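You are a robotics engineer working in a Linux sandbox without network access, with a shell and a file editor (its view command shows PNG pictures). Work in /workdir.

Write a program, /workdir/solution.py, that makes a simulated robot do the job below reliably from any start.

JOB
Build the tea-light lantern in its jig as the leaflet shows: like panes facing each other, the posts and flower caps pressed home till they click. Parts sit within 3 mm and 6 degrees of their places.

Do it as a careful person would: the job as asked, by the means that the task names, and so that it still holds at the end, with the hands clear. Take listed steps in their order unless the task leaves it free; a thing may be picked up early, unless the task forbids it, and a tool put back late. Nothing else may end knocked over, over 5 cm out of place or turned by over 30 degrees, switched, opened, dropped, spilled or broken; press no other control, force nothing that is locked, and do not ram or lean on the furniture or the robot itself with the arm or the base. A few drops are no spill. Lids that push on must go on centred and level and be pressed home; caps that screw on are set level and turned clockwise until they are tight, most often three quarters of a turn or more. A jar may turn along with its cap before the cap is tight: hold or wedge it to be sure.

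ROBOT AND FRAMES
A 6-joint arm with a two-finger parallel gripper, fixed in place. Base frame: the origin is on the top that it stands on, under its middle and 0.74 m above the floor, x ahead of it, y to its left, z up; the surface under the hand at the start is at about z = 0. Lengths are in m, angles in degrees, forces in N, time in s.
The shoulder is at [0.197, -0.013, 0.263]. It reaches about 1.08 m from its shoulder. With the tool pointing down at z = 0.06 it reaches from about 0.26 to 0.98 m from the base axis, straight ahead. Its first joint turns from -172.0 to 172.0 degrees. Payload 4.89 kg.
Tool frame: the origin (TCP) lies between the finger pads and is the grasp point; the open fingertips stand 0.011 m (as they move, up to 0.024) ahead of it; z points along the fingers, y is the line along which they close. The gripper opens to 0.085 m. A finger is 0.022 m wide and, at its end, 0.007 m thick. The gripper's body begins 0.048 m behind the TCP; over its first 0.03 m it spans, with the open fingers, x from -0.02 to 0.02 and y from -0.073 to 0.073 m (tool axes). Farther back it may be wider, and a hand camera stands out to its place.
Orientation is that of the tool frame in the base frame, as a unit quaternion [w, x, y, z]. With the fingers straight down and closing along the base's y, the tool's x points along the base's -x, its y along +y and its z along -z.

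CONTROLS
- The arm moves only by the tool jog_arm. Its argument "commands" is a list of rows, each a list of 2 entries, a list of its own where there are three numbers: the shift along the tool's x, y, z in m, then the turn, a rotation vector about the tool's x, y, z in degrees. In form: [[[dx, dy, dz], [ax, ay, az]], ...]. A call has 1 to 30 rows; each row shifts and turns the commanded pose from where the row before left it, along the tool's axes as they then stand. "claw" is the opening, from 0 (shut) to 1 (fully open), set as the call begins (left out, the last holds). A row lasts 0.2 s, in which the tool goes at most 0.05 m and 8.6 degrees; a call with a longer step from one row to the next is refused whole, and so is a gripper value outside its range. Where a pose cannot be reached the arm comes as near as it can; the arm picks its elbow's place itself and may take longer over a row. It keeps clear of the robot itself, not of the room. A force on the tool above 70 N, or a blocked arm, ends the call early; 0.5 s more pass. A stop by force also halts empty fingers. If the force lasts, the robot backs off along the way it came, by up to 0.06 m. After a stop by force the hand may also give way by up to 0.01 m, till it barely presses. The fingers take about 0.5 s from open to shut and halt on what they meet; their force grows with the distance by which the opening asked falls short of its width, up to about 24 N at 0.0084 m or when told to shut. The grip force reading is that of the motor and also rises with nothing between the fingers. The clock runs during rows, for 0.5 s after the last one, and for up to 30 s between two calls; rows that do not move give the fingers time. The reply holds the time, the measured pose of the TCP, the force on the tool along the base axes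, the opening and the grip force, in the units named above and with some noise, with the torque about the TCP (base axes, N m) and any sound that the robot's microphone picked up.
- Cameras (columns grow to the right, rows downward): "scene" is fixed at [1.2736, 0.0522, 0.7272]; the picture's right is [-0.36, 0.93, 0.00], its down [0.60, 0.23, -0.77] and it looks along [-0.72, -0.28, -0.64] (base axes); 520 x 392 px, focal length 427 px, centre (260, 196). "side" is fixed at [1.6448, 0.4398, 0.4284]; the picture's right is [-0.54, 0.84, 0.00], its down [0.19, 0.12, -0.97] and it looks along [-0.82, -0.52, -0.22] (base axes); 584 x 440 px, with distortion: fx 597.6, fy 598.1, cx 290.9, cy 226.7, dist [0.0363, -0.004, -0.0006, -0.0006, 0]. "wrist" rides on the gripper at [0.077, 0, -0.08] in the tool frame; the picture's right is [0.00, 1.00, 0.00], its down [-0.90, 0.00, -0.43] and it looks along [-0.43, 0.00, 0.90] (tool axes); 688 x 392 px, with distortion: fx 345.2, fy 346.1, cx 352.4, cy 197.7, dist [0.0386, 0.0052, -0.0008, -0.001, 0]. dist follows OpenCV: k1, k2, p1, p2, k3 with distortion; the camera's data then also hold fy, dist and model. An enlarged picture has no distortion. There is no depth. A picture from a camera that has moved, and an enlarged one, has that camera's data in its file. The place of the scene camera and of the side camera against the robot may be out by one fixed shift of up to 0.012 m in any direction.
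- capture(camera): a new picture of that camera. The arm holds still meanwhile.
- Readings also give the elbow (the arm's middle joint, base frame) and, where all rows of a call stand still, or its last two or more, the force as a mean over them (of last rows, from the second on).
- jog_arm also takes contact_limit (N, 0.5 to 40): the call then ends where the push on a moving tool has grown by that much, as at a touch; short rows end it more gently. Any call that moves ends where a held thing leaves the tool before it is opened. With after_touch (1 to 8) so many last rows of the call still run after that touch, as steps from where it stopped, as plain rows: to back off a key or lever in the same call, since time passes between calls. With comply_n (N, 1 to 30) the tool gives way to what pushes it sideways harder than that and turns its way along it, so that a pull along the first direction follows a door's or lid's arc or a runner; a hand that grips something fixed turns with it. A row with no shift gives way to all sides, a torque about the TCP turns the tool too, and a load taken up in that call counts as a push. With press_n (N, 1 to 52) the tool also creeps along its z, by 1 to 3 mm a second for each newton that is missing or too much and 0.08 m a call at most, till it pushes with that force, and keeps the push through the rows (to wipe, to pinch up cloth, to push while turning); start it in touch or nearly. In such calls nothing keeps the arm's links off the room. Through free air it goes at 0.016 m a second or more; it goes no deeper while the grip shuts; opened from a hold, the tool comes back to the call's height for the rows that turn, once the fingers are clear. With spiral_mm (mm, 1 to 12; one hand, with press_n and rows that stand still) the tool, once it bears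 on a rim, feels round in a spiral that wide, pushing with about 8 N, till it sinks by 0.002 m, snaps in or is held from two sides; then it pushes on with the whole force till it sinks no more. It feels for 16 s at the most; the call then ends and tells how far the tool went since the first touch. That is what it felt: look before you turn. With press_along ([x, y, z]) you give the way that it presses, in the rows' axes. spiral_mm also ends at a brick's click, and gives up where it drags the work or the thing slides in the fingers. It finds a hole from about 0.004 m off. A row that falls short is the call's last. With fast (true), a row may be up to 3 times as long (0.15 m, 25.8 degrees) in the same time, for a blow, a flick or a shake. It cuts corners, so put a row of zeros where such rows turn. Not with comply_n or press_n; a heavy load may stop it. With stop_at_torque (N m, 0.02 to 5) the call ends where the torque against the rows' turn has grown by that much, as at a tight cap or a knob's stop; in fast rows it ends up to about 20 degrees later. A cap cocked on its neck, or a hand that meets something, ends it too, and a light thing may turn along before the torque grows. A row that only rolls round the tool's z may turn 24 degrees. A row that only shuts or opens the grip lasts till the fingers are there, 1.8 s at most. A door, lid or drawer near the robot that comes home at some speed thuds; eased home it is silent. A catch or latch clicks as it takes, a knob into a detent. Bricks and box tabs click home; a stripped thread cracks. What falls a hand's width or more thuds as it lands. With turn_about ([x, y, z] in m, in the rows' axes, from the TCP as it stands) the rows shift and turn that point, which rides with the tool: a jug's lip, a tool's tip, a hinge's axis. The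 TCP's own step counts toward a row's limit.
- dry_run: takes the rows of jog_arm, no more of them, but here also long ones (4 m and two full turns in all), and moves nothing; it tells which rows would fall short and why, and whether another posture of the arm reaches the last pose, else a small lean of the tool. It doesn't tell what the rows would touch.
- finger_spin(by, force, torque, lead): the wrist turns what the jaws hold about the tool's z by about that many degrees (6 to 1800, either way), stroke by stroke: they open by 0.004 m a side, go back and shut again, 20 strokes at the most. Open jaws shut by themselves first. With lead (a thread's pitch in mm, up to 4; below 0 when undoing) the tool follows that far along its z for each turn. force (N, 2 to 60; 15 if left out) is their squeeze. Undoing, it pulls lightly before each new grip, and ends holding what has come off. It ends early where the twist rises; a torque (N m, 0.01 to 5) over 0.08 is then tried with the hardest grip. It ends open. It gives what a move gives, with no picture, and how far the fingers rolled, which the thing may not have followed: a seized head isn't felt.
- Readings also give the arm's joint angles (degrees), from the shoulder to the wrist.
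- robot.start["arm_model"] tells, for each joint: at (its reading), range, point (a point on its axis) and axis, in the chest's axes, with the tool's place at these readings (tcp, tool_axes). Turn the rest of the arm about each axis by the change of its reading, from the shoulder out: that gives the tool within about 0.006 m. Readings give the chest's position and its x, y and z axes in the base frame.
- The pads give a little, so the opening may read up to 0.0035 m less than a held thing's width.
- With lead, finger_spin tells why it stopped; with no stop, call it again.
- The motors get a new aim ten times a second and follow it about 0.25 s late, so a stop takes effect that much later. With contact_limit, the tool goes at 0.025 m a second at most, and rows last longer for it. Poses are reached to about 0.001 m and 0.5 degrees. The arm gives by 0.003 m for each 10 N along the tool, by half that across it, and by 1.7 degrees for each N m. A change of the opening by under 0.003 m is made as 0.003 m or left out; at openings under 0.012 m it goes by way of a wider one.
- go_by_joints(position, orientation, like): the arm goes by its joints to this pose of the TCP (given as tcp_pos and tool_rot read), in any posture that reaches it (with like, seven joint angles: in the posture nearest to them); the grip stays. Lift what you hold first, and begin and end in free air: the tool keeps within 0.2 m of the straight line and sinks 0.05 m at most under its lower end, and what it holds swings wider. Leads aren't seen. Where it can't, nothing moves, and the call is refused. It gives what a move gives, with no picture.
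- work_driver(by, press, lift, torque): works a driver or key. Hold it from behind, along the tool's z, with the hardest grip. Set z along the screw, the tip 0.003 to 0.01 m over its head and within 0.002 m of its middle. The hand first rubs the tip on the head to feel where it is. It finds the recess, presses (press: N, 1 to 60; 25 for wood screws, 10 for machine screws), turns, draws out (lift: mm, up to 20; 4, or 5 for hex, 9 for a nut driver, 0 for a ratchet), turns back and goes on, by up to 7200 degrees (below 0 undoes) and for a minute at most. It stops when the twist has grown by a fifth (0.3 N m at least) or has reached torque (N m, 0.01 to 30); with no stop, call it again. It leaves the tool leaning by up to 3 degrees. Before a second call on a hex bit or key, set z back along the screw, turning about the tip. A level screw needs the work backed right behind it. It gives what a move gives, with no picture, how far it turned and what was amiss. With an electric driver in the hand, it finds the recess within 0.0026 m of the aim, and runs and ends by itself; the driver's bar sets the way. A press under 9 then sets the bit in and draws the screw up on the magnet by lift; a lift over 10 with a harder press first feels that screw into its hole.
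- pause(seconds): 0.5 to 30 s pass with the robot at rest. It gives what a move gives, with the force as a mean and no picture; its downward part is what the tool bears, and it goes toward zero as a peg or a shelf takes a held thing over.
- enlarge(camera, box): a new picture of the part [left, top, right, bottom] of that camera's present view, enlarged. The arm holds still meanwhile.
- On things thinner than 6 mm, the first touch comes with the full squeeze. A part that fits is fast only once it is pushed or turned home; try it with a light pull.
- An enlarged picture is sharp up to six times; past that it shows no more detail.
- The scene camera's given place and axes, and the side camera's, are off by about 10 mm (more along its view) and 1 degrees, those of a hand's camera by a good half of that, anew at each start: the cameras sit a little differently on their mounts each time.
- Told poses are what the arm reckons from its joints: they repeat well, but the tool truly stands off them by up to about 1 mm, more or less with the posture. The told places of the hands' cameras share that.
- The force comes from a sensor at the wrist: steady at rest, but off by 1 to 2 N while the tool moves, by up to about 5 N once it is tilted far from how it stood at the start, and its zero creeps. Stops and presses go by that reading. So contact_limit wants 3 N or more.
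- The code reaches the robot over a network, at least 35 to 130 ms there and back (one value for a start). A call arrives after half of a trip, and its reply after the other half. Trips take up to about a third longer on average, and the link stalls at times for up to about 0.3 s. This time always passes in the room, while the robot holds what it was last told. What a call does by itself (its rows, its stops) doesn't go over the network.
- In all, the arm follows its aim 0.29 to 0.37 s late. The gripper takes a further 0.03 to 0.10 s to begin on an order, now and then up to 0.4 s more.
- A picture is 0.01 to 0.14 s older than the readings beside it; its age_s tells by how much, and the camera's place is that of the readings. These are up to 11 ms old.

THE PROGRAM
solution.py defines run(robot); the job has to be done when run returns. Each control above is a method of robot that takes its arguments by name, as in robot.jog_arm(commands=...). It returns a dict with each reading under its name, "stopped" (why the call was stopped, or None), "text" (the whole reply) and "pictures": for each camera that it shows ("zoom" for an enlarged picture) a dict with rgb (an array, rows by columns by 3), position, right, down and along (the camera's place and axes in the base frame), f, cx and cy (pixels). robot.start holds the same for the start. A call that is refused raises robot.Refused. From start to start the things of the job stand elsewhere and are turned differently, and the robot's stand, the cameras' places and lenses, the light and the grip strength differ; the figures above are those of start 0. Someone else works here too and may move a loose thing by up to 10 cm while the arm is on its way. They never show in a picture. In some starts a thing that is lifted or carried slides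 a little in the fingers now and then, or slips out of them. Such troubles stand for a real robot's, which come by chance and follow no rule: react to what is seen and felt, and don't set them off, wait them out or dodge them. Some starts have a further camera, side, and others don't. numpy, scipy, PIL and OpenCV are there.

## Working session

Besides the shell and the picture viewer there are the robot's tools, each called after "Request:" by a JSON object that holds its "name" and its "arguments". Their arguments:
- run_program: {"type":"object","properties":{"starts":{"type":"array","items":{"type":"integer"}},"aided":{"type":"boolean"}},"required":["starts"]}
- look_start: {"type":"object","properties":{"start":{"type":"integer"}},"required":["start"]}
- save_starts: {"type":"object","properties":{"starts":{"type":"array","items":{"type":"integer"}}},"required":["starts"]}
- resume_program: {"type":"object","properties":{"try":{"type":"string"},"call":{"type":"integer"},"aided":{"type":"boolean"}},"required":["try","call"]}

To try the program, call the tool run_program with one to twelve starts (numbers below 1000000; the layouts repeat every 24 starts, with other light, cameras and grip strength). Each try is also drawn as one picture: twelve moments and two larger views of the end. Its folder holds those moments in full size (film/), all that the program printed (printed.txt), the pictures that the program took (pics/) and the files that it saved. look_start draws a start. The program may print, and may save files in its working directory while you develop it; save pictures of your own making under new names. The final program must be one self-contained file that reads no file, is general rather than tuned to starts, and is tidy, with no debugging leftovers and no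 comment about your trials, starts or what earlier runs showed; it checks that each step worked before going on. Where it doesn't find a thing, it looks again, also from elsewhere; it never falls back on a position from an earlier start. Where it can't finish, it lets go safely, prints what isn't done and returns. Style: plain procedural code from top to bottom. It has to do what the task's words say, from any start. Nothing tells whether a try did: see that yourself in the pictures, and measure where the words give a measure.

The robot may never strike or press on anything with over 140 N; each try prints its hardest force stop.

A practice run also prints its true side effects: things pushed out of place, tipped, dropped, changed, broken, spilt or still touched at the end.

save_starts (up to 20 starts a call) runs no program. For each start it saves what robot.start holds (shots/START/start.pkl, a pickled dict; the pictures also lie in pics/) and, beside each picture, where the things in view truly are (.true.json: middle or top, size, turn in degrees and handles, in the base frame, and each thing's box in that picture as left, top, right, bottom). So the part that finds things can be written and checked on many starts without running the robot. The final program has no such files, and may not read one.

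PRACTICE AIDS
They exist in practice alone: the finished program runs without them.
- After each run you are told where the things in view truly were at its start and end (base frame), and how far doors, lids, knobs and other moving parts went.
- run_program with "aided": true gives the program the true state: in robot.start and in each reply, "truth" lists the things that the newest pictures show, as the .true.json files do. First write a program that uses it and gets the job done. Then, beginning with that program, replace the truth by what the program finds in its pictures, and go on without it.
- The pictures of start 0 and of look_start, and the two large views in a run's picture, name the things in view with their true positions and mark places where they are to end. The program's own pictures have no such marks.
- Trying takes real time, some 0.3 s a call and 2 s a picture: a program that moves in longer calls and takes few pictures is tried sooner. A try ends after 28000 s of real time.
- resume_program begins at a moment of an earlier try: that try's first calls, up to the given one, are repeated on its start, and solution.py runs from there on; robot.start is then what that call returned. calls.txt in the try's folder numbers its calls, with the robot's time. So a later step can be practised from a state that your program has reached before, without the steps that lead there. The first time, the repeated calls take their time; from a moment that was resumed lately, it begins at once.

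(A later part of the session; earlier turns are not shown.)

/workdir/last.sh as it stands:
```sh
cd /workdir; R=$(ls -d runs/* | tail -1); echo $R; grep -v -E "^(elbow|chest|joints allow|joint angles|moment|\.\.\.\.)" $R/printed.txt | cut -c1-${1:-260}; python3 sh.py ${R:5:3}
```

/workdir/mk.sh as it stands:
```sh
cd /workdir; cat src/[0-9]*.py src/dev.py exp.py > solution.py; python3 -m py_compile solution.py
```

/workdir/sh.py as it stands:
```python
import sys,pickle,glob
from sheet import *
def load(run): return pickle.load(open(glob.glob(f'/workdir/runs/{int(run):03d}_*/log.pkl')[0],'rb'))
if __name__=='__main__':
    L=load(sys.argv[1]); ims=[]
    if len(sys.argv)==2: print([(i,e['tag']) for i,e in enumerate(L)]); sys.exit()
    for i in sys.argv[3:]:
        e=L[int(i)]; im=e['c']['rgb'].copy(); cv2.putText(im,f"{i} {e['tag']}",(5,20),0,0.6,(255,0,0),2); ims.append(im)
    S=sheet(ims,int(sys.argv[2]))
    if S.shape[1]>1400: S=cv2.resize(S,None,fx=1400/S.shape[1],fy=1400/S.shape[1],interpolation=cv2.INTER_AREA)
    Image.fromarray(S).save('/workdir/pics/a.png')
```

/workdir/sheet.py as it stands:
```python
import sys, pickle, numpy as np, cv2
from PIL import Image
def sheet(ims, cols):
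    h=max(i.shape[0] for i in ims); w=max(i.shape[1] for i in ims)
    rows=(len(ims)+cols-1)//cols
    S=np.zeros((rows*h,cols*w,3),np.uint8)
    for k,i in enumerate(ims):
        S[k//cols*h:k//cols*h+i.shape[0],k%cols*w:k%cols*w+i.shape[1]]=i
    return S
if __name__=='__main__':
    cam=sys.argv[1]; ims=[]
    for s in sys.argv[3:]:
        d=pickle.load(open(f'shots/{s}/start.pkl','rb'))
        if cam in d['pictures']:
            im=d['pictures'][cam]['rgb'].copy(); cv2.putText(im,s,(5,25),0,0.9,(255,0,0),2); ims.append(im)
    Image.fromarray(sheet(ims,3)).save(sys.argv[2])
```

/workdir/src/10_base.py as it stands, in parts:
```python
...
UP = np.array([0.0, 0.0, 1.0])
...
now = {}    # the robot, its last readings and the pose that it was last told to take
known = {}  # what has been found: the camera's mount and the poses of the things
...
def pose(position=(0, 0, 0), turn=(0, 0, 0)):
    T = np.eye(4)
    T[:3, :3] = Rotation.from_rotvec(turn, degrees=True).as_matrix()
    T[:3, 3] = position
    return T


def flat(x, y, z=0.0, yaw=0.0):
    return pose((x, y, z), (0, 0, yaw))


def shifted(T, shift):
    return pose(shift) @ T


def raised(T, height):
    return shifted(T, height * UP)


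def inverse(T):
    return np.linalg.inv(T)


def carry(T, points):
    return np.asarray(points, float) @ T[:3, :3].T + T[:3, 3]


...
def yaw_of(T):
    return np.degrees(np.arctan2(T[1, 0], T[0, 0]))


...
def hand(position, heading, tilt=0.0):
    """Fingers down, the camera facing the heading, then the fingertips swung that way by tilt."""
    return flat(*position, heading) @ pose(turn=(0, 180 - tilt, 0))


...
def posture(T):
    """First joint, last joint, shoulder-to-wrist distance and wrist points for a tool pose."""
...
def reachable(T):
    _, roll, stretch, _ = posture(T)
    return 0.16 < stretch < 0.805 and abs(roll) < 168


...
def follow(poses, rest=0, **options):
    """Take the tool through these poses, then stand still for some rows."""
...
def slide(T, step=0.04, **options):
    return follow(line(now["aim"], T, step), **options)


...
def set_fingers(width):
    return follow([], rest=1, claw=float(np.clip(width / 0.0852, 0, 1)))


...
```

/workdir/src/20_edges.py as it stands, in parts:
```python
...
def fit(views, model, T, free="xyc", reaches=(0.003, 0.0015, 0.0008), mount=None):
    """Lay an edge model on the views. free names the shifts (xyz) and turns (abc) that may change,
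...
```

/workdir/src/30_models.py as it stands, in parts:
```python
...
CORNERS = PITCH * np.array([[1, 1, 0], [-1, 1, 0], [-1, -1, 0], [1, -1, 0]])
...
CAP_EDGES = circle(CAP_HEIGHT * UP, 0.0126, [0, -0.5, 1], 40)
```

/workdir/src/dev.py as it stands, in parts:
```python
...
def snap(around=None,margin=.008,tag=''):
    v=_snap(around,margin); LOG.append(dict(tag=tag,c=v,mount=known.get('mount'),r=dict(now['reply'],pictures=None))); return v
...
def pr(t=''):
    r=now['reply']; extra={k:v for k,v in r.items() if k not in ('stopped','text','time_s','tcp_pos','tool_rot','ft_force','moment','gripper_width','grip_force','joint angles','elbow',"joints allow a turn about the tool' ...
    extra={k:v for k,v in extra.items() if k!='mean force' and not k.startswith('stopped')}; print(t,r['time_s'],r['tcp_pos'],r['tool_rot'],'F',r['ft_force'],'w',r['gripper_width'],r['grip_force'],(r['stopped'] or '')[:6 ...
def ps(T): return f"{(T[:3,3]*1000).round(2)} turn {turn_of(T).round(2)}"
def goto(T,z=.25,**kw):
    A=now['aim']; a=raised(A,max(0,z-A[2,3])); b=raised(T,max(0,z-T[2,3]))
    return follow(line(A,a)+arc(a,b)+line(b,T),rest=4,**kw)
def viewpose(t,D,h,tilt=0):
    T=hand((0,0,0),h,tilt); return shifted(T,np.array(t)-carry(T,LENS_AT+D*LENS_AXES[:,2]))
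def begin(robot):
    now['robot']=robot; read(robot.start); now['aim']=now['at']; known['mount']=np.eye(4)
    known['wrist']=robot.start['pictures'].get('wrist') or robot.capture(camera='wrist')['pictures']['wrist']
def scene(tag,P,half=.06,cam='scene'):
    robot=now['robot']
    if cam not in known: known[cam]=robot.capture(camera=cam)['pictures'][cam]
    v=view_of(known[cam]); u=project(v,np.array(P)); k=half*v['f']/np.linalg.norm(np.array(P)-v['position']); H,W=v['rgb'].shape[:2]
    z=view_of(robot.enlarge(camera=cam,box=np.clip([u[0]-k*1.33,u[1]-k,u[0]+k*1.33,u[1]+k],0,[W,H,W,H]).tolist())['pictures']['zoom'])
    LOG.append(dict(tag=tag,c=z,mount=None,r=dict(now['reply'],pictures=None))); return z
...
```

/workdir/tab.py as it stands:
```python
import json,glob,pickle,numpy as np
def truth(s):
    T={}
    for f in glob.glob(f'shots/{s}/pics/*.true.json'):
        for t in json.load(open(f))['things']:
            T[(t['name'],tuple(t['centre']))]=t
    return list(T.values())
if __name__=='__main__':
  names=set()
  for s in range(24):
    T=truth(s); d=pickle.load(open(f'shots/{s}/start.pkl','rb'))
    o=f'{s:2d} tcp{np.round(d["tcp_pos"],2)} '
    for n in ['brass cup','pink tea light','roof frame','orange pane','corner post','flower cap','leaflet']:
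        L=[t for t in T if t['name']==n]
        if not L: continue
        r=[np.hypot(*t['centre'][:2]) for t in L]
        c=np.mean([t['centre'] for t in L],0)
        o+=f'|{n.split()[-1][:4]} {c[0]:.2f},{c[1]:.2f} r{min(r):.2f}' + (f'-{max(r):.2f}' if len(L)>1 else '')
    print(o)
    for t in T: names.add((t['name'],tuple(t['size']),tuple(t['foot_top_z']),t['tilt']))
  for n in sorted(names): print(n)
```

View /workdir/runs/011_start2/film.png

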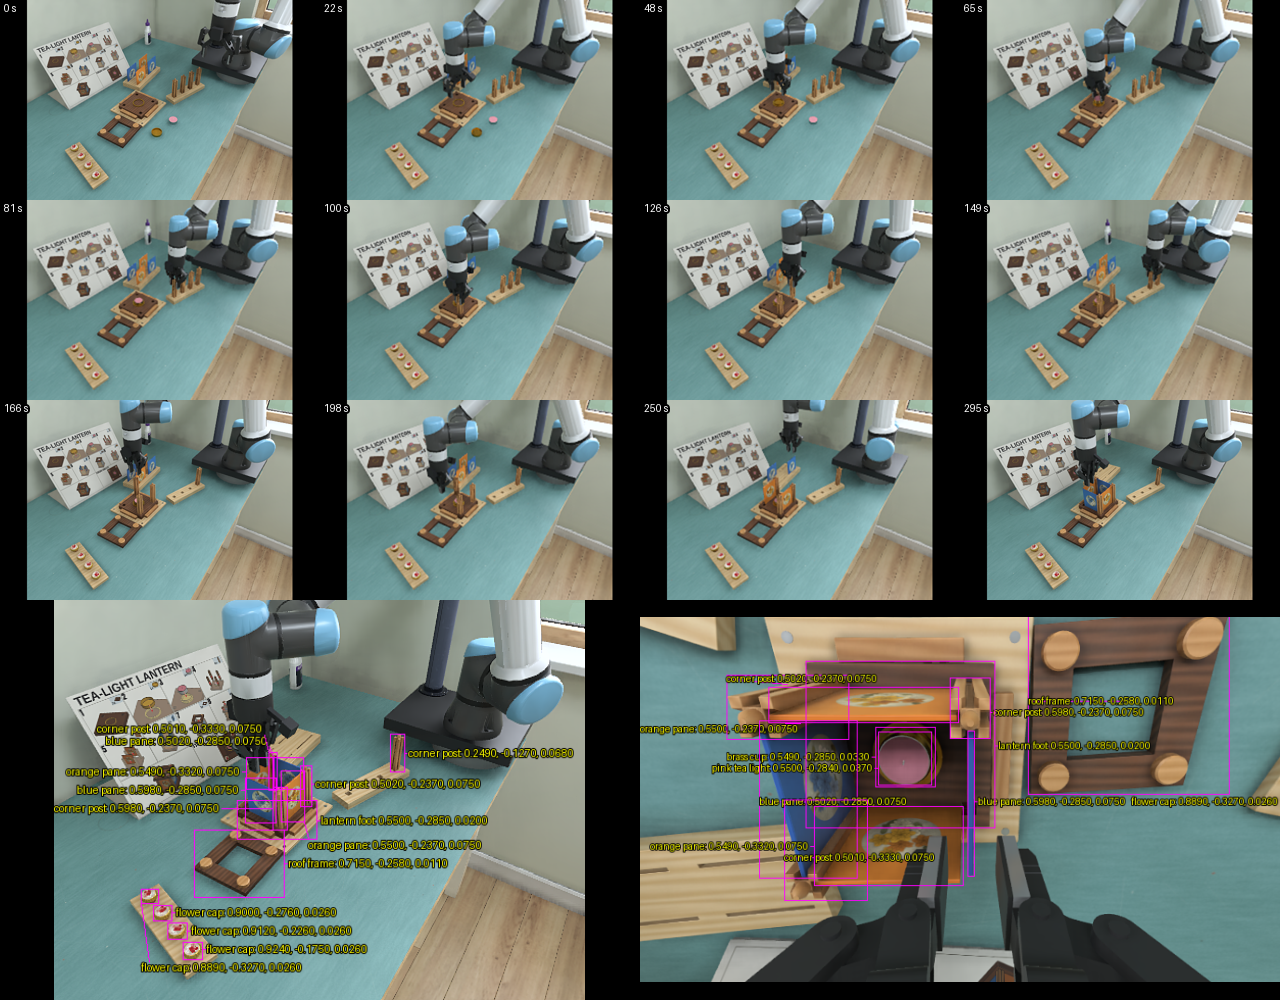

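```bash
cd /workdir; cat > exp.py <<'E'
def main(robot):
    begin(robot); known.update(pickle.load(open('/workdir/k10.pkl','rb'))); F=known['foot']
    slide(raised(now['aim'],.08)); 
    R=flat(.715,-.258,0,[t for t in __import__('json').load(open('/workdir/roof2.json'))][0]); print(ps(R))
    for h in (0,90):
        goto(viewpose(R[:3,3],.2,yaw_of(R)+h),z=.25); snap(carry(R,CORNERS*1.4),tag='roof')
    print(truth('roof frame'))
    # the bar on the side away from the jig
    best=max(range(4),key=lambda k:np.linalg.norm(carry(R@pose(turn=(0,0,90*k)),[0,.05,0])-F[:3,3]))
    R=R@pose(turn=(0,0,90*best)); h=yaw_of(R)
    G=hand(carry(R,[0,.05,.002+.023]),h)
    if not reachable(G): G=hand(G[:3,3],h+180)
    goto(raised(G,.06),z=.25,claw=.055/.0852); pr('hover'); snap(tag='hover')
    slide(G,rest=2); pr('at'); snap(tag='at')
    set_fingers(0); pr('grip'); held=inverse(now['at'])@R; snap(tag='grip'); print(truth('roof frame'))
    slide(raised(G,.03),step=.01,rest=4); pr('lift'); snap(tag='lift'); print(truth('roof frame')); scene('roof up',R[:3,3]+.03*UP,.08,'side')
    D=min([F@pose((0,0,.0975),(0,0,90*k)) for k in range(4)],key=lambda D:abs(posture(D@inverse(held))[1]))
    P=D@inverse(held)
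    goto(raised(P,.03),z=.25); pr('over'); snap(tag='over'); print(truth('roof frame')); scene('roof over',D[:3,3],.08,'side')
    slide(raised(P,.013),rest=2)
    slide(raised(P,-.003),step=.004,contact_limit=4); pr('down'); print((now['at']@held)[:3,3]-D[:3,3]); snap(tag='down'); print(truth('roof frame'))
    set_fingers(.05); slide(raised(now['aim'],.06),rest=4); snap(tag='set'); print(truth('roof frame'));  scene('roof set',D[:3,3],.08,'side')
E
python3 - <<'E'
import tab,json
t=[t for t in tab.truth(2) if t['name'] in('roof frame','flower cap','peg strip')]
for x in t: print(x)
json.dump([x['yaw'] for x in t if x['name']=='roof frame'],open('roof2.json','w'))
E
bash mk.sh
```

```text
{'name': 'roof frame', 'centre': [0.715, -0.258, 0.011], 'size': [0.132, 0.132, 0.021], 'yaw': -177.0, 'tilt': 0, 'foot_top_z': [0.0, 0.021], 'box': [137, 225, 225, 291]}
{'name': 'flower cap', 'centre': [0.924, -0.175, 0.026], 'size': [0.032, 0.032, 0.006], 'yaw': 167.0, 'tilt': 0, 'foot_top_z': [0.023, 0.029], 'box': [126, 335, 145, 352]}
{'name': 'flower cap', 'centre': [0.912, -0.226, 0.026], 'size': [0.032, 0.032, 0.006], 'yaw': -143.0, 'tilt': 0, 'foot_top_z': [0.023, 0.029], 'box': [111, 316, 130, 332]}
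{'name': 'flower cap', 'centre': [0.9, -0.276, 0.026], 'size': [0.032, 0.032, 0.006], 'yaw': -93.0, 'tilt': 0, 'foot_top_z': [0.023, 0.029], 'box': [97, 299, 115, 314]}
{'name': 'flower cap', 'centre': [0.889, -0.327, 0.026], 'size': [0.032, 0.032, 0.006], 'yaw': -43.0, 'tilt': 0, 'foot_top_z': [0.023, 0.029], 'box': [85, 283, 102, 297]}
```

Request:
{"name": "resume_program", "arguments": {"try": "011_start2", "call": 194, "aided": true}}

```text
start 2: the program ran to its end; ended at 328 s after 26 calls; force stops 0; side effects: none; picture: runs/013_start2/film.png
truly, at the start (base frame, m): brass cup middle [0.639, -0.122, 0.006], turned 7.0 degrees; pink tea light middle [0.542, -0.1, 0.008], turned -101.0 degrees; orange pane middle [0.394, -0.388, 0.054], turned -175.0 degrees; blue pane middle [0.279, -0.399, 0.054], turned -175.0 degrees; orange pane middle [0.284, -0.456, 0.054], turned -175.0 degrees; blue pane middle [0.399, -0.445, 0.054], turned -175.0 degrees; roof frame middle [0.715, -0.258, 0.011], turned -177.0 degrees; corner post middle [0.406, -0.176, 0.068], turned 163.0 degrees; corner post middle [0.354, -0.16, 0.068], turned 163.0 degrees; corner post middle [0.301, -0.144, 0.068], turned 163.0 degrees; corner post middle [0.249, -0.128, 0.068], turned 163.0 degrees; flower cap middle [0.924, -0.175, 0.026], turned 167.0 degrees; flower cap middle [0.912, -0.226, 0.026], turned -143.0 degrees; flower cap middle [0.9, -0.276, 0.026], turned -93.0 degrees; flower cap middle [0.889, -0.327, 0.026], turned -43.0 degrees; post stand middle [0.327, -0.152, 0.01], turned 163.0 degrees
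truly, at the end (base frame, m): brass cup middle [0.55, -0.284, 0.033], turned 8.0 degrees; pink tea light middle [0.55, -0.284, 0.037], turned -101.0 degrees; orange pane middle [0.55, -0.237, 0.075], turned -180.0 degrees; blue pane middle [0.299, -0.323, 0.002], turned -173.0 degrees; orange pane middle [0.55, -0.333, 0.075], turned 180.0 degrees; blue pane middle [0.399, -0.445, 0.054], turned -175.0 degrees; roof frame middle [0.55, -0.285, 0.136], turned -90.0 degrees; corner post middle [0.598, -0.237, 0.075], turned 180.0 degrees; corner post middle [0.502, -0.237, 0.075], turned 180.0 degrees; corner post middle [0.502, -0.333, 0.075], turned 180.0 degrees; corner post middle [0.249, -0.127, 0.068], turned 163.0 degrees; flower cap middle [0.924, -0.175, 0.026], turned 167.0 degrees; flower cap middle [0.912, -0.226, 0.026], turned -143.0 degrees; flower cap middle [0.9, -0.276, 0.026], turned -93.0 degrees; flower cap middle [0.889, -0.327, 0.026], turned -43.0 degrees; lantern foot middle [0.55, -0.285, 0.02], turned 180.0 degrees
[ 715. -258.    0.] turn [  -0.   -0. -177.]
[{'centre': [0.715, -0.258, 0.011], 'yaw': -177.0, 'tilt': 0}]
hover 310.3 [0.7652, -0.2561, 0.0855] [0.002, 0.689, 0.725, 0.001] F [0.2, -0.7, 0.4] w 0.0548 0.0  {}
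at 312.0 [0.7649, -0.2571, 0.0254] [0.002, 0.689, 0.725, 0.001] F [0.3, -0.2, 0.3] w 0.0548 0.0  {}
grip 313.3 [0.765, -0.2571, 0.0257] [0.002, 0.689, 0.725, 0.001] F [0.4, -0.3, 0.3] w 0.03 25.1  {}
[{'centre': [0.714, -0.258, 0.011], 'yaw': -177.0, 'tilt': 0}]
lift 315.6 [0.765, -0.2571, 0.055] [0.002, 0.689, 0.725, 0.001] F [-0.3, -0.9, -1.2] w 0.03 24.8  {}
[{'centre': [0.714, -0.258, 0.04], 'yaw': -177.0, 'tilt': 0}]
over 321.1 [0.5518, -0.2352, 0.18] [0.0, 0.002, 1.0, 0.001] F [0.0, -1.0, -0.8] w 0.03 24.9  {}
[{'centre': [0.55, -0.286, 0.165], 'yaw': -90.0, 'tilt': 0}]
down 324.1 [0.5523, -0.2349, 0.1563] [0.0, 0.002, 1.0, 0.001] F [0.4, -0.1, -0.5] w 0.03 25.0 stopped in row 4: the force on the tool changed by as much a {}
[4.83581030e-04 2.78553650e-05 6.21278782e-03]
[{'centre': [0.55, -0.286, 0.141], 'yaw': -90.0, 'tilt': 0}]
[{'centre': [0.55, -0.285, 0.136], 'yaw': -90.0, 'tilt': 0}]
```

```bash
cd /workdir; bash last.sh 20 | tail -1; python3 sh.py 13 3 0 1 2 3 4 5 6 7 8 9 10 11; diff <(cut -d' ' -f1-4 runs/011_start2/calls.txt) <(cut -d' ' -f1-4 runs/013_start2/calls.txt) | head; head -3 runs/013_start2/calls.txt; ls runs/013_start2
```

```text
[(0, 'roof'), (1, 'roof'), (2, 'hover'), (3, 'at'), (4, 'grip'), (5, 'lift'), (6, 'roof up'), (7, 'over'), (8, 'roof over'), (9, 'down'), (10, 'set'), (11, 'roof set')]
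165,194c165,220
< 165 243.5 s jog_arm
< 166 244.7 s jog_arm
< 167 246.3 s jog_arm
< 168 246.4 s capture
< 169 250.4 s jog_arm
< 170 250.4 s enlarge
< 171 252.0 s jog_arm
< 172 253.2 s jog_arm
< 173 254.6 s jog_arm
1 4.4 s jog_arm
2 4.5 s enlarge
3 7.0 s jog_arm
calls.txt
film
film.png
log.pkl
pics
printed.txt
solution.py
```

View /workdir/pics/a.png

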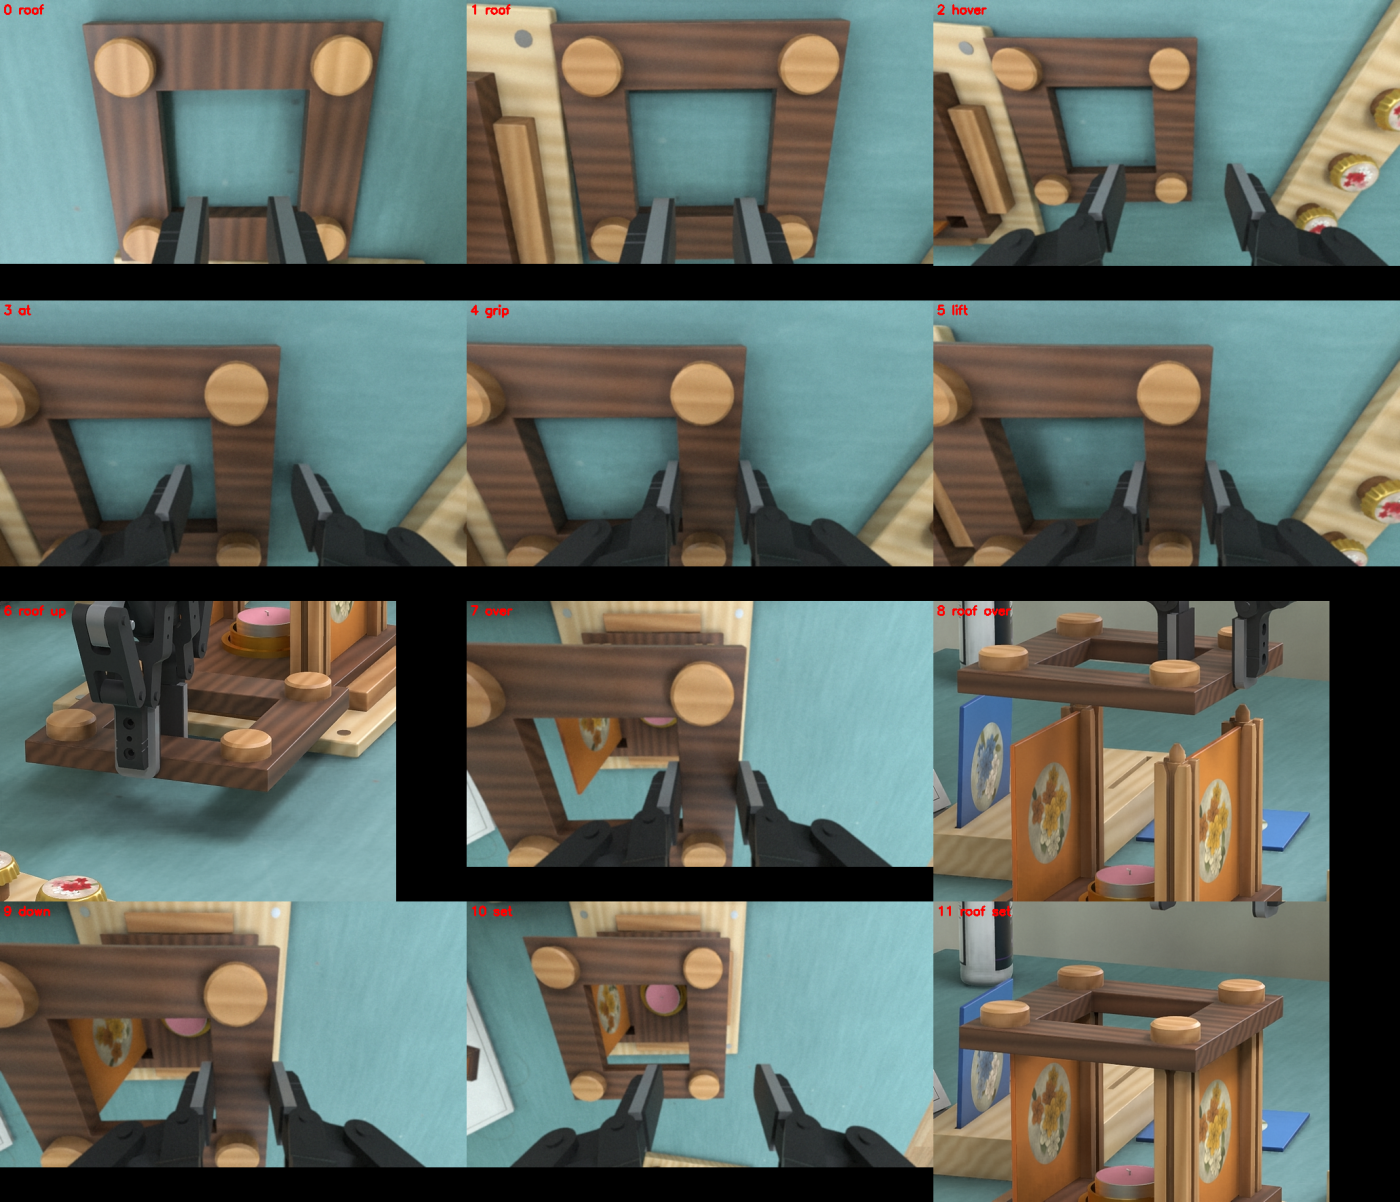

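View /workdir/runs/013_start2/film.png

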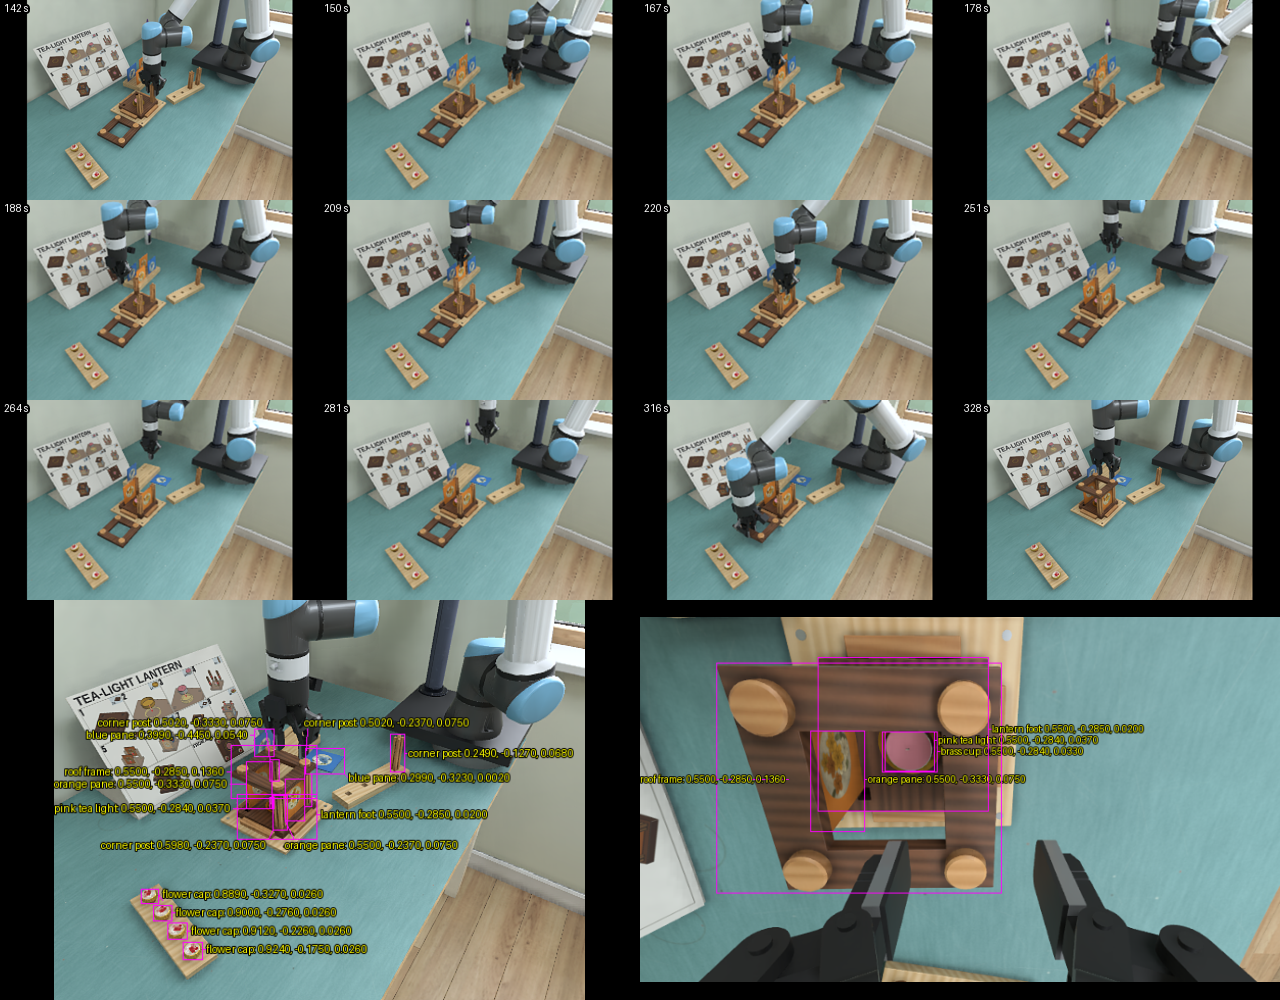

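```bash
cd /workdir; cat > exp.py <<'E'
def main(robot):
    begin(robot); known.update(pickle.load(open('/workdir/k10.pkl','rb'))); F=known['foot']
    slide(raised(now['aim'],.05)); 
    for k,(x,y),tilt,err in [(0,(.9,-.276),0,0),(1,(.912,-.226),20,0),(2,(.889,-.327),0,.0012)]:
        C=flat(x,y,.023); h=-13+180
        G=hand(C[:3,3]-.002*UP,h,-tilt); G=G@pose((0,0,-.023)); print(posture(G)[:3])
        goto(raised(G,.04),z=.25,claw=.046/.0852); pr('hover')
        v=snap(carry(C,CAP_EDGES[:,:3]),tag='cap'); C,s,_=fit([v],CAP_EDGES,C,'xy',(.002,.001,.0007)); print('cap',ps(C),s)
        G=hand(C[:3,3]-.002*UP,h,-tilt); G=G@pose((0,0,-.023))
        slide(G,rest=2); pr('at'); set_fingers(0); pr('grip'); held=inverse(now['at'])@C; held[1,3]=0
        scene('grip',C[:3,3],.03,'side')
        slide(raised(G,.03),step=.01); pr('lift')
        D=F@pose(CORNERS[[2,3,0][k]]+(.098+.016)*UP); D=flat(*D[:3,3],0); P=D@inverse(held)
        P=min([D@pose(turn=(0,0,a))@inverse(held) for a in range(0,360,30)],key=lambda P:abs(posture(P)[1]))
        goto(raised(P,.02),z=.25); pr('over')
        if now['reply']['stopped']: return
        v=snap(carry(now['at']@held,CAP_EDGES[:,:3]),.02,tag='cap held'); C2,s,_=fit([v],CAP_EDGES,now['at']@held,'xy',(.002,.001,.0007)); print('held',ps(inverse(now['at']@held)@C2),s)
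        P=shifted(P,[err,0,0]); slide(raised(P,.009),rest=2)
        slide(raised(P,-.003),step=.004,contact_limit=5); pr('down'); print((now['at']@held)[:3,3]-D[:3,3]); scene('down',D[:3,3],.03,'side')
        set_fingers(.044); slide(raised(now['aim'],.03),rest=2); scene('free',D[:3,3],.03,'side'); print(truth('flower cap'))
        top=hand(D[:3,3]+(.006+.0238)*UP,np.degrees(np.arctan2(-P[0,1],P[1,1])))
        slide(raised(top,.012),claw=0,rest=4); slide(raised(top,-.003),step=.004,contact_limit=4); pr('touch'); print(now['at'][2,3]-top[2,3])
        for f in (12,20,30):
            follow([],rest=3,press_n=f); pr(f'press {f}'); 
        slide(raised(top,.03)); scene('pressed',D[:3,3],.03,'side'); print(truth('flower cap'))
E
bash mk.sh
```

```text
(no output)
```

Request:
{"name": "resume_program", "arguments": {"try": "013_start2", "call": 220, "aided": true}}

```text
start 2: the program ran to its end; ended at 432 s after 68 calls; force stops 0; side effects: none; picture: runs/014_start2/film.png
truly, at the start (base frame, m): brass cup middle [0.639, -0.122, 0.006], turned 7.0 degrees; pink tea light middle [0.542, -0.1, 0.008], turned -101.0 degrees; orange pane middle [0.394, -0.388, 0.054], turned -175.0 degrees; blue pane middle [0.279, -0.399, 0.054], turned -175.0 degrees; orange pane middle [0.284, -0.456, 0.054], turned -175.0 degrees; blue pane middle [0.399, -0.445, 0.054], turned -175.0 degrees; roof frame middle [0.715, -0.258, 0.011], turned -177.0 degrees; corner post middle [0.406, -0.176, 0.068], turned 163.0 degrees; corner post middle [0.354, -0.16, 0.068], turned 163.0 degrees; corner post middle [0.301, -0.144, 0.068], turned 163.0 degrees; corner post middle [0.249, -0.128, 0.068], turned 163.0 degrees; flower cap middle [0.924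, -0.175, 0.026], turned 167.0 degrees; flower cap middle [0.912, -0.226, 0.026], turned -143.0 degrees; flower cap middle [0.9, -0.276, 0.026], turned -93.0 degrees; flower cap middle [0.889, -0.327, 0.026], turned -43.0 degrees; post stand middle [0.327, -0.152, 0.01], turned 163.0 degrees
truly, at the end (base frame, m): brass cup middle [0.55, -0.285, 0.033], turned 8.0 degrees; pink tea light middle [0.55, -0.284, 0.037], turned -101.0 degrees; orange pane middle [0.55, -0.237, 0.075], turned -180.0 degrees; blue pane middle [0.299, -0.323, 0.002], turned -173.0 degrees; orange pane middle [0.55, -0.333, 0.075], turned 180.0 degrees; blue pane middle [0.399, -0.445, 0.054], turned -175.0 degrees; roof frame middle [0.551, -0.285, 0.136], turned -90.0 degrees; corner post middle [0.599, -0.237, 0.075], turned 180.0 degrees; corner post middle [0.503, -0.237, 0.075], turned 180.0 degrees; corner post middle [0.503, -0.333, 0.075], turned -180.0 degrees; corner post middle [0.249, -0.127, 0.068], turned 163.0 degrees; flower cap middle [0.924, -0.175, 0.026], turned 167.0 degrees; flower cap middle [0.599, -0.333, 0.144], turned 5.0 degrees; flower cap middle [0.503, -0.333, 0.144], turned 63.0 degrees; flower cap middle [0.599, -0.237, 0.144], turned 106.0 degrees; lantern foot middle [0.551, -0.285, 0.02], turned 180.0 degrees
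92
press 12 395.0 [0.5981, -0.3326, 0.1689] [0.001, 0.363, 0.932, -0.001] F [-0.1, -0.4, 9.0] w 0.0 15.6  {}
press 20 396.4 [0.5982, -0.3332, 0.1676] [0.002, 0.363, 0.932, -0.001] F [0.4, 0.4, 19.8] w 0.0 15.0  {'heard': 'snap'}
press 30 397.7 [0.5986, -0.3337, 0.1672] [0.003, 0.363, 0.932, -0.001] F [-0.3, 0.9, 29.0] w 0.0 15.3  {}
[{'centre': [0.924, -0.175, 0.026], 'yaw': 167.0, 'tilt': 0}, {'centre': [0.599, -0.333, 0.144], 'yaw': 5.0, 'tilt': 0}, {'centre': [0.503, -0.333, 0.144], 'yaw': 63.0, 'tilt': 0}, {'centre': [0.889, -0.327, 0.026], 'yaw': -43.0, 'tilt': 0}]
(np.float64(-30.174917637508212), np.float64(162.8250823624918), np.float64(0.7813686608840041))
hover 405.6 [0.8884, -0.328, 0.0827] [0.001, 0.993, -0.114, -0.002] F [-0.1, -0.6, 0.6] w 0.0464 0.1  {}
cap [ 888.41 -327.33   23.  ] turn [0. 0. 0.] 0.975
at 407.3 [0.8873, -0.3284, 0.0436] [0.001, 0.993, -0.114, -0.002] F [-0.1, -0.4, 0.3] w 0.0464 0.0  {}
grip 409.2 [0.8874, -0.3284, 0.0437] [0.001, 0.993, -0.114, -0.002] F [0.0, -0.8, 0.6] w 0.0316 24.3  {}
lift 410.6 [0.8874, -0.3281, 0.0734] [0.001, 0.993, -0.114, -0.002] F [-0.2, -0.3, -0.2] w 0.0316 24.9  {}
over 417.4 [0.5987, -0.2374, 0.1824] [-0.001, 0.371, 0.929, -0.003] F [0.0, -0.8, 0.3] w 0.0316 24.8  {}
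held [-0.4   0.29  0.  ] turn [ 0.  0. -0.] 0.675
down 420.7 [0.5997, -0.2372, 0.1628] [-0.002, 0.371, 0.929, -0.003] F [-0.6, -0.5, 2.2] w 0.0316 24.6 stopped in row 4: the force on the tool changed by as much a {}
[0.00102811 0.00026146 0.00110784]
[{'centre': [0.924, -0.175, 0.026], 'yaw': 167.0, 'tilt': 0}, {'centre': [0.599, -0.333, 0.144], 'yaw': 5.0, 'tilt': 0}, {'centre': [0.503, -0.333, 0.144], 'yaw': 63.0, 'tilt': 0}, {'centre': [0.599, -0.237, 0.145], 'yaw': 106.0, 'tilt': 0}]
touch 426.8 [0.5979, -0.2373, 0.1725] [0.001, 0.366, 0.931, 0.001] F [-0.4, -0.6, 1.8] w 0.0 15.4 stopped in row 4: the force on the tool changed by as much a {}
0.0017000000000000348
press 12 428.2 [0.5982, -0.2375, 0.1709] [0.001, 0.366, 0.931, 0.001] F [-2.8, 1.2, 10.6] w 0.0 15.2  {'heard': 'snap'}
press 20 429.6 [0.5985, -0.2376, 0.1707] [0.001, 0.366, 0.931, 0.001] F [-4.2, 2.4, 19.6] w 0.0 14.6  {}
press 30 431.0 [0.5987, -0.2378, 0.1705] [0.001, 0.366, 0.931, 0.001] F [-6.4, 4.0, 28.8] w 0.0 15.1  {}
[{'centre': [0.924, -0.175, 0.026], 'yaw': 167.0, 'tilt': 0}, {'centre': [0.599, -0.333, 0.144], 'yaw': 5.0, 'tilt': 0}, {'centre': [0.503, -0.333, 0.144], 'yaw': 63.0, 'tilt': 0}, {'centre': [0.599, -0.237, 0.144], 'yaw': 106.0, 'tilt': 0}]
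```

```bash
cd /workdir; bash last.sh 150 | grep -v "^\[{" | head -42; python3 sh.py 14 3 0 1 2 3 4 5 6 7 8 9 14 15
```

```text
runs/014_start2
(np.float64(-26.90596328166247), np.float64(166.09403671833758), np.float64(0.774309632795621))
hover 337.6 [0.9009, -0.2764, 0.0861] [0.0, 0.993, -0.114, 0.002] F [-0.4, 0.0, 0.3] w 0.0464 0.1  {}
cap [ 900.23 -276.47   23.  ] turn [0. 0. 0.] 0.925
at 339.3 [0.901, -0.2765, 0.046] [0.0, 0.993, -0.114, 0.002] F [0.4, -0.9, 0.5] w 0.0464 0.0  {}
grip 340.5 [0.9011, -0.2765, 0.047] [0.0, 0.993, -0.114, 0.002] F [0.5, -0.5, 3.1] w 0.03 25.1  {}
lift 342.1 [0.9013, -0.277, 0.0759] [0.0, 0.993, -0.114, 0.002] F [0.3, -0.3, -0.2] w 0.03 24.7  {}
over 348.9 [0.5013, -0.3328, 0.1857] [0.0, 0.367, 0.93, -0.001] F [0.0, -1.0, 0.4] w 0.03 24.9  {}
held [-0.09 -0.07  0.  ] turn [-0.  0.  0.] 0.975
down 352.0 [0.5015, -0.333, 0.1666] [0.0, 0.367, 0.93, -0.001] F [-0.7, -0.4, 1.4] w 0.03 24.9 stopped in row 4: the force on the tool changed by as m
[ 0.00027126 -0.00076162  0.00160443]
touch 358.2 [0.5018, -0.3323, 0.1722] [0.0, 0.367, 0.93, -0.001] F [0.1, -0.4, 1.6] w 0.0 15.3 stopped in row 4: the force on the tool changed by as m
0.00140000000000004
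press 12 359.6 [0.5021, -0.3327, 0.171] [0.0, 0.367, 0.93, -0.001] F [-2.2, 2.3, 10.2] w 0.0 15.4  {'heard': 'snap'}
press 20 361.0 [0.5023, -0.3329, 0.1708] [0.001, 0.366, 0.931, -0.001] F [-3.5, 3.4, 19.8] w 0.0 14.9  {}
press 30 362.4 [0.5026, -0.3333, 0.1705] [0.0, 0.366, 0.931, -0.002] F [-4.9, 5.0, 29.1] w 0.0 14.9  {}
(np.float64(-24.823455975042283), np.float64(168.87123964553476), np.float64(0.6857607294684835))
hover 371.6 [0.9047, -0.2229, 0.0823] [0.019, 0.979, -0.109, 0.172] F [-1.1, -0.7, 0.7] w 0.0464 0.0  {}
cap [ 912.51 -226.15   23.  ] turn [0. 0. 0.] 0.85
at 373.3 [0.9046, -0.2227, 0.042] [0.019, 0.979, -0.109, 0.172] F [-0.7, -1.2, 0.4] w 0.0464 0.0  {}
grip 375.2 [0.9048, -0.223, 0.0422] [0.019, 0.979, -0.109, 0.172] F [-1.3, -1.5, 0.1] w 0.0312 24.8  {}
lift 376.7 [0.9045, -0.2229, 0.0718] [0.019, 0.979, -0.109, 0.172] F [-0.9, -1.0, -0.5] w 0.0312 25.1  {}
over 383.5 [0.6042, -0.3381, 0.1794] [-0.161, 0.357, 0.918, 0.063] F [0.6, -0.2, 1.0] w 0.0312 24.6  {}
held [ 0.02 -0.46  0.  ] turn [-0. -0.  0.] 0.9
down 386.9 [0.6047, -0.3387, 0.1593] [-0.161, 0.357, 0.918, 0.063] F [0.4, -0.3, 1.4] w 0.0312 24.9 stopped in row 4: the force on the tool changed by
[ 0.00074869 -0.00015973 -0.00090195]
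touch 393.6 [0.5975, -0.3322, 0.1705] [0.0, 0.363, 0.932, -0.001] F [-0.2, -0.6, 1.8] w 0.0 15.1 stopped in row 4: the force on the tool changed by as
-0.0002999999999999392
press 12 395.0 [0.5981, -0.3326, 0.1689] [0.001, 0.363, 0.932, -0.001] F [-0.1, -0.4, 9.0] w 0.0 15.6  {}
press 20 396.4 [0.5982, -0.3332, 0.1676] [0.002, 0.363, 0.932, -0.001] F [0.4, 0.4, 19.8] w 0.0 15.0  {'heard': 'snap'}
press 30 397.7 [0.5986, -0.3337, 0.1672] [0.003, 0.363, 0.932, -0.001] F [-0.3, 0.9, 29.0] w 0.0 15.3  {}
(np.float64(-30.174917637508212), np.float64(162.8250823624918), np.float64(0.7813686608840041))
hover 405.6 [0.8884, -0.328, 0.0827] [0.001, 0.993, -0.114, -0.002] F [-0.1, -0.6, 0.6] w 0.0464 0.1  {}
cap [ 888.41 -327.33   23.  ] turn [0. 0. 0.] 0.975
at 407.3 [0.8873, -0.3284, 0.0436] [0.001, 0.993, -0.114, -0.002] F [-0.1, -0.4, 0.3] w 0.0464 0.0  {}
grip 409.2 [0.8874, -0.3284, 0.0437] [0.001, 0.993, -0.114, -0.002] F [0.0, -0.8, 0.6] w 0.0316 24.3  {}
lift 410.6 [0.8874, -0.3281, 0.0734] [0.001, 0.993, -0.114, -0.002] F [-0.2, -0.3, -0.2] w 0.0316 24.9  {}
over 417.4 [0.5987, -0.2374, 0.1824] [-0.001, 0.371, 0.929, -0.003] F [0.0, -0.8, 0.3] w 0.0316 24.8  {}
held [-0.4   0.29  0.  ] turn [ 0.  0. -0.] 0.675
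down 420.7 [0.5997, -0.2372, 0.1628] [-0.002, 0.371, 0.929, -0.003] F [-0.6, -0.5, 2.2] w 0.0316 24.6 stopped in row 4: the force on the tool changed 
[0.00102811 0.00026146 0.00110784]
touch 426.8 [0.5979, -0.2373, 0.1725] [0.001, 0.366, 0.931, 0.001] F [-0.4, -0.6, 1.8] w 0.0 15.4 stopped in row 4: the force on the tool changed by a
```

View /workdir/pics/a.png

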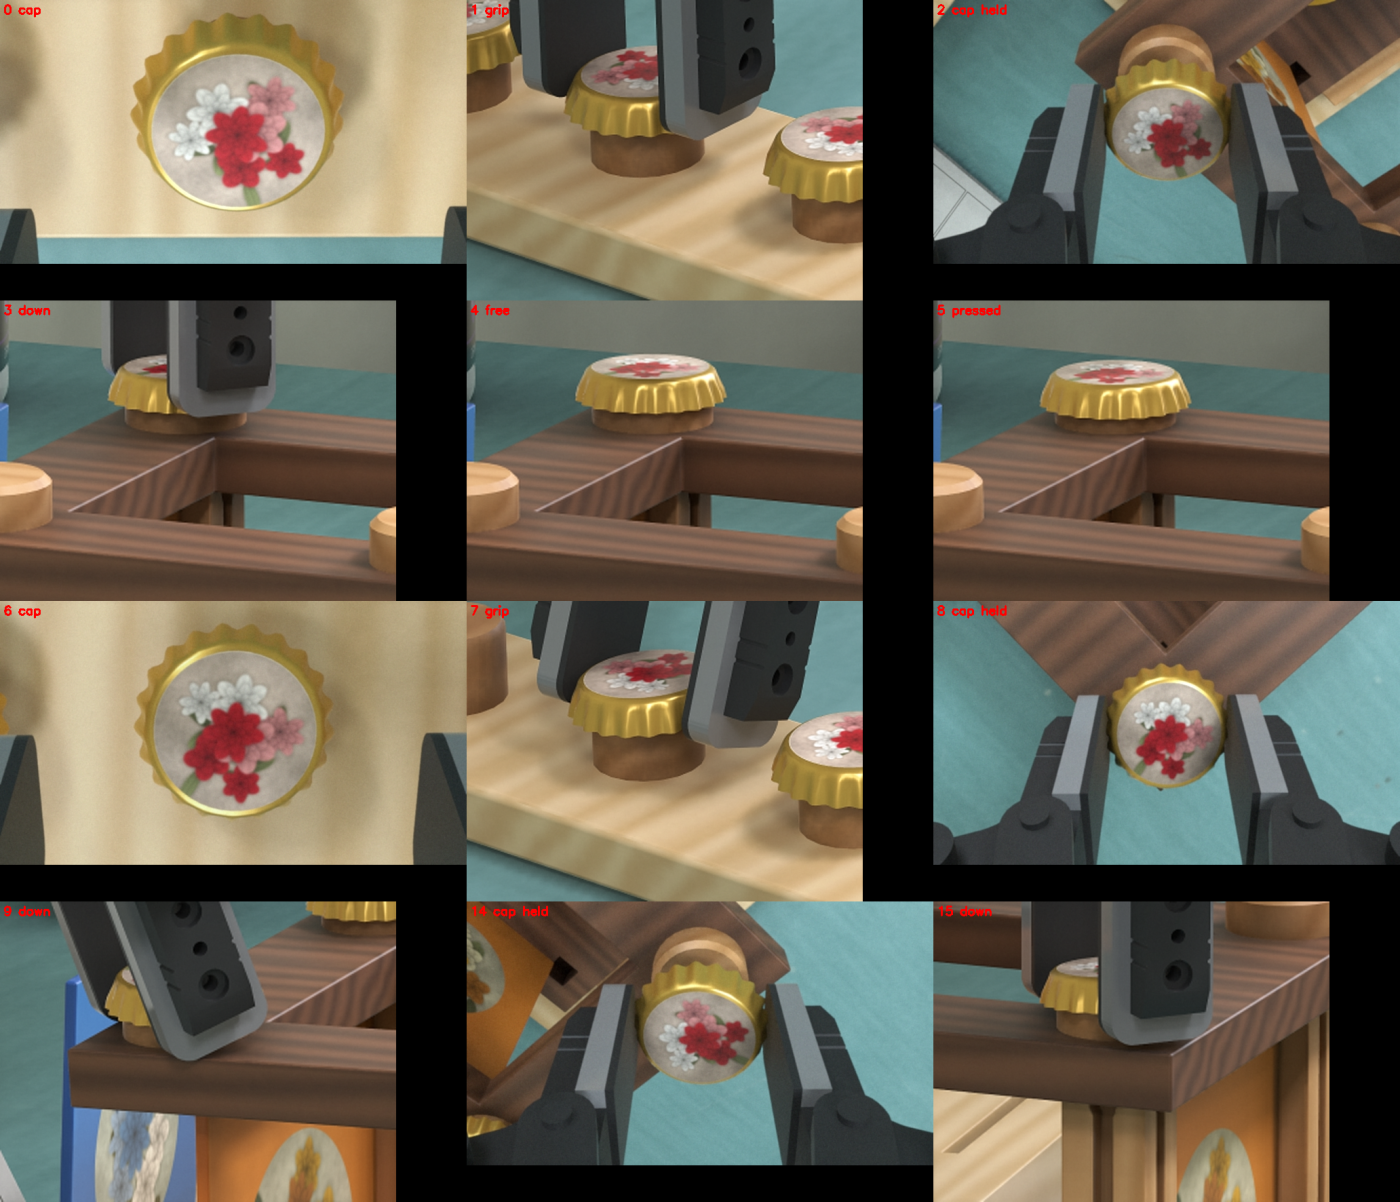

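```bash
cd /workdir; python3 sh.py 11; python3 sh.py 10; python3 sh.py 11 2 0 1 4 5 8 9
```

```text
[(0, 'post'), (1, 'post held'), (2, 'post'), (3, 'post'), (4, 'post held'), (5, 'post'), (6, 'pane hover'), (7, 'pane held'), (8, 'pane'), (9, 'pane set'), (10, 'pane hover'), (11, 'pane held'), (12, 'pane'), (13, 'pane set'), (14, 'pane hover'), (15, 'pane held'), (16, 'pane'), (17, 'pane set'), (18, 'pane hover'), (19, 'pane held'), (20, 'pane'), (21, 'pane set')]
[(0, 'cal'), (1, 'cal'), (2, 'cal'), (3, 'cal'), (4, 'cal'), (5, 'cal'), (6, 'cal'), (7, 'brass cup'), (8, 'brass cup held'), (9, 'brass cup'), (10, 'brass cup set'), (11, 'pink tea light'), (12, 'pink tea light held'), (13, 'pink tea light'), (14, 'pink tea light set'), (15, 'post'), (16, 'post held'), (17, 'post held'), (18, 'post'), (19, 'post'), (20, 'post'), (21, 'post'), (22, 'post'), (23, 'post held'), (24, 'post held'), (25, 'post'), (26, 'post'), (27, 'post'), (28, 'post')]
```

View /workdir/pics/a.png

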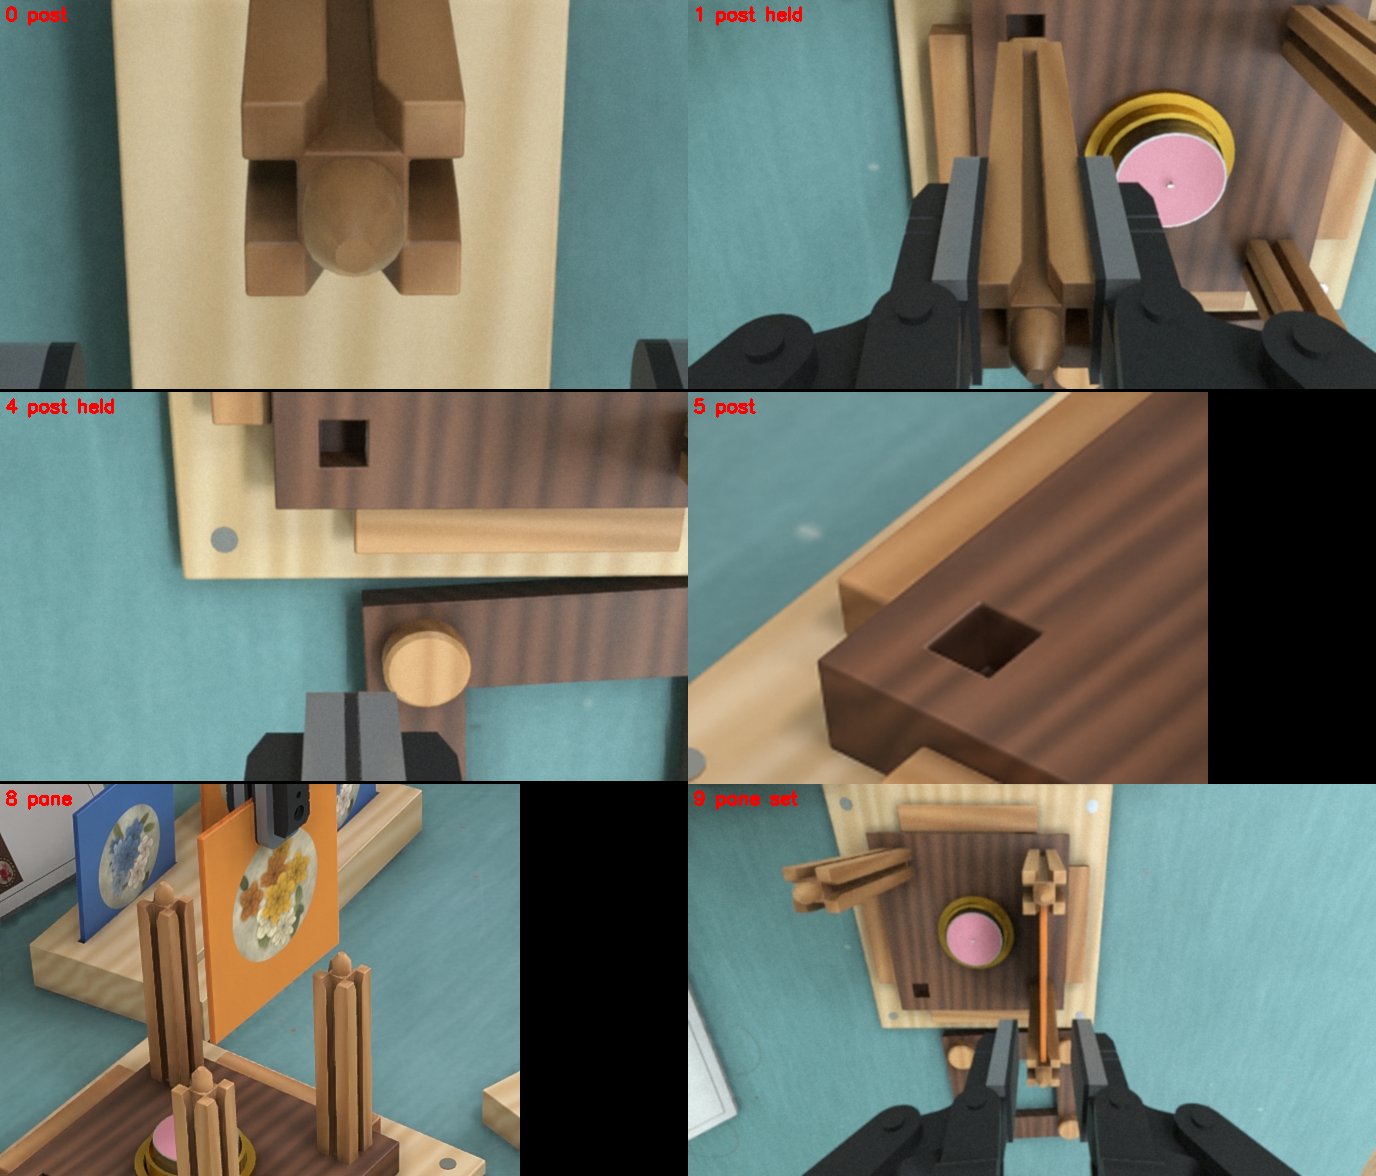

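```bash
cd /workdir; python3 sh.py 11 2 6 7 14 15
```

```text
(no output)
```

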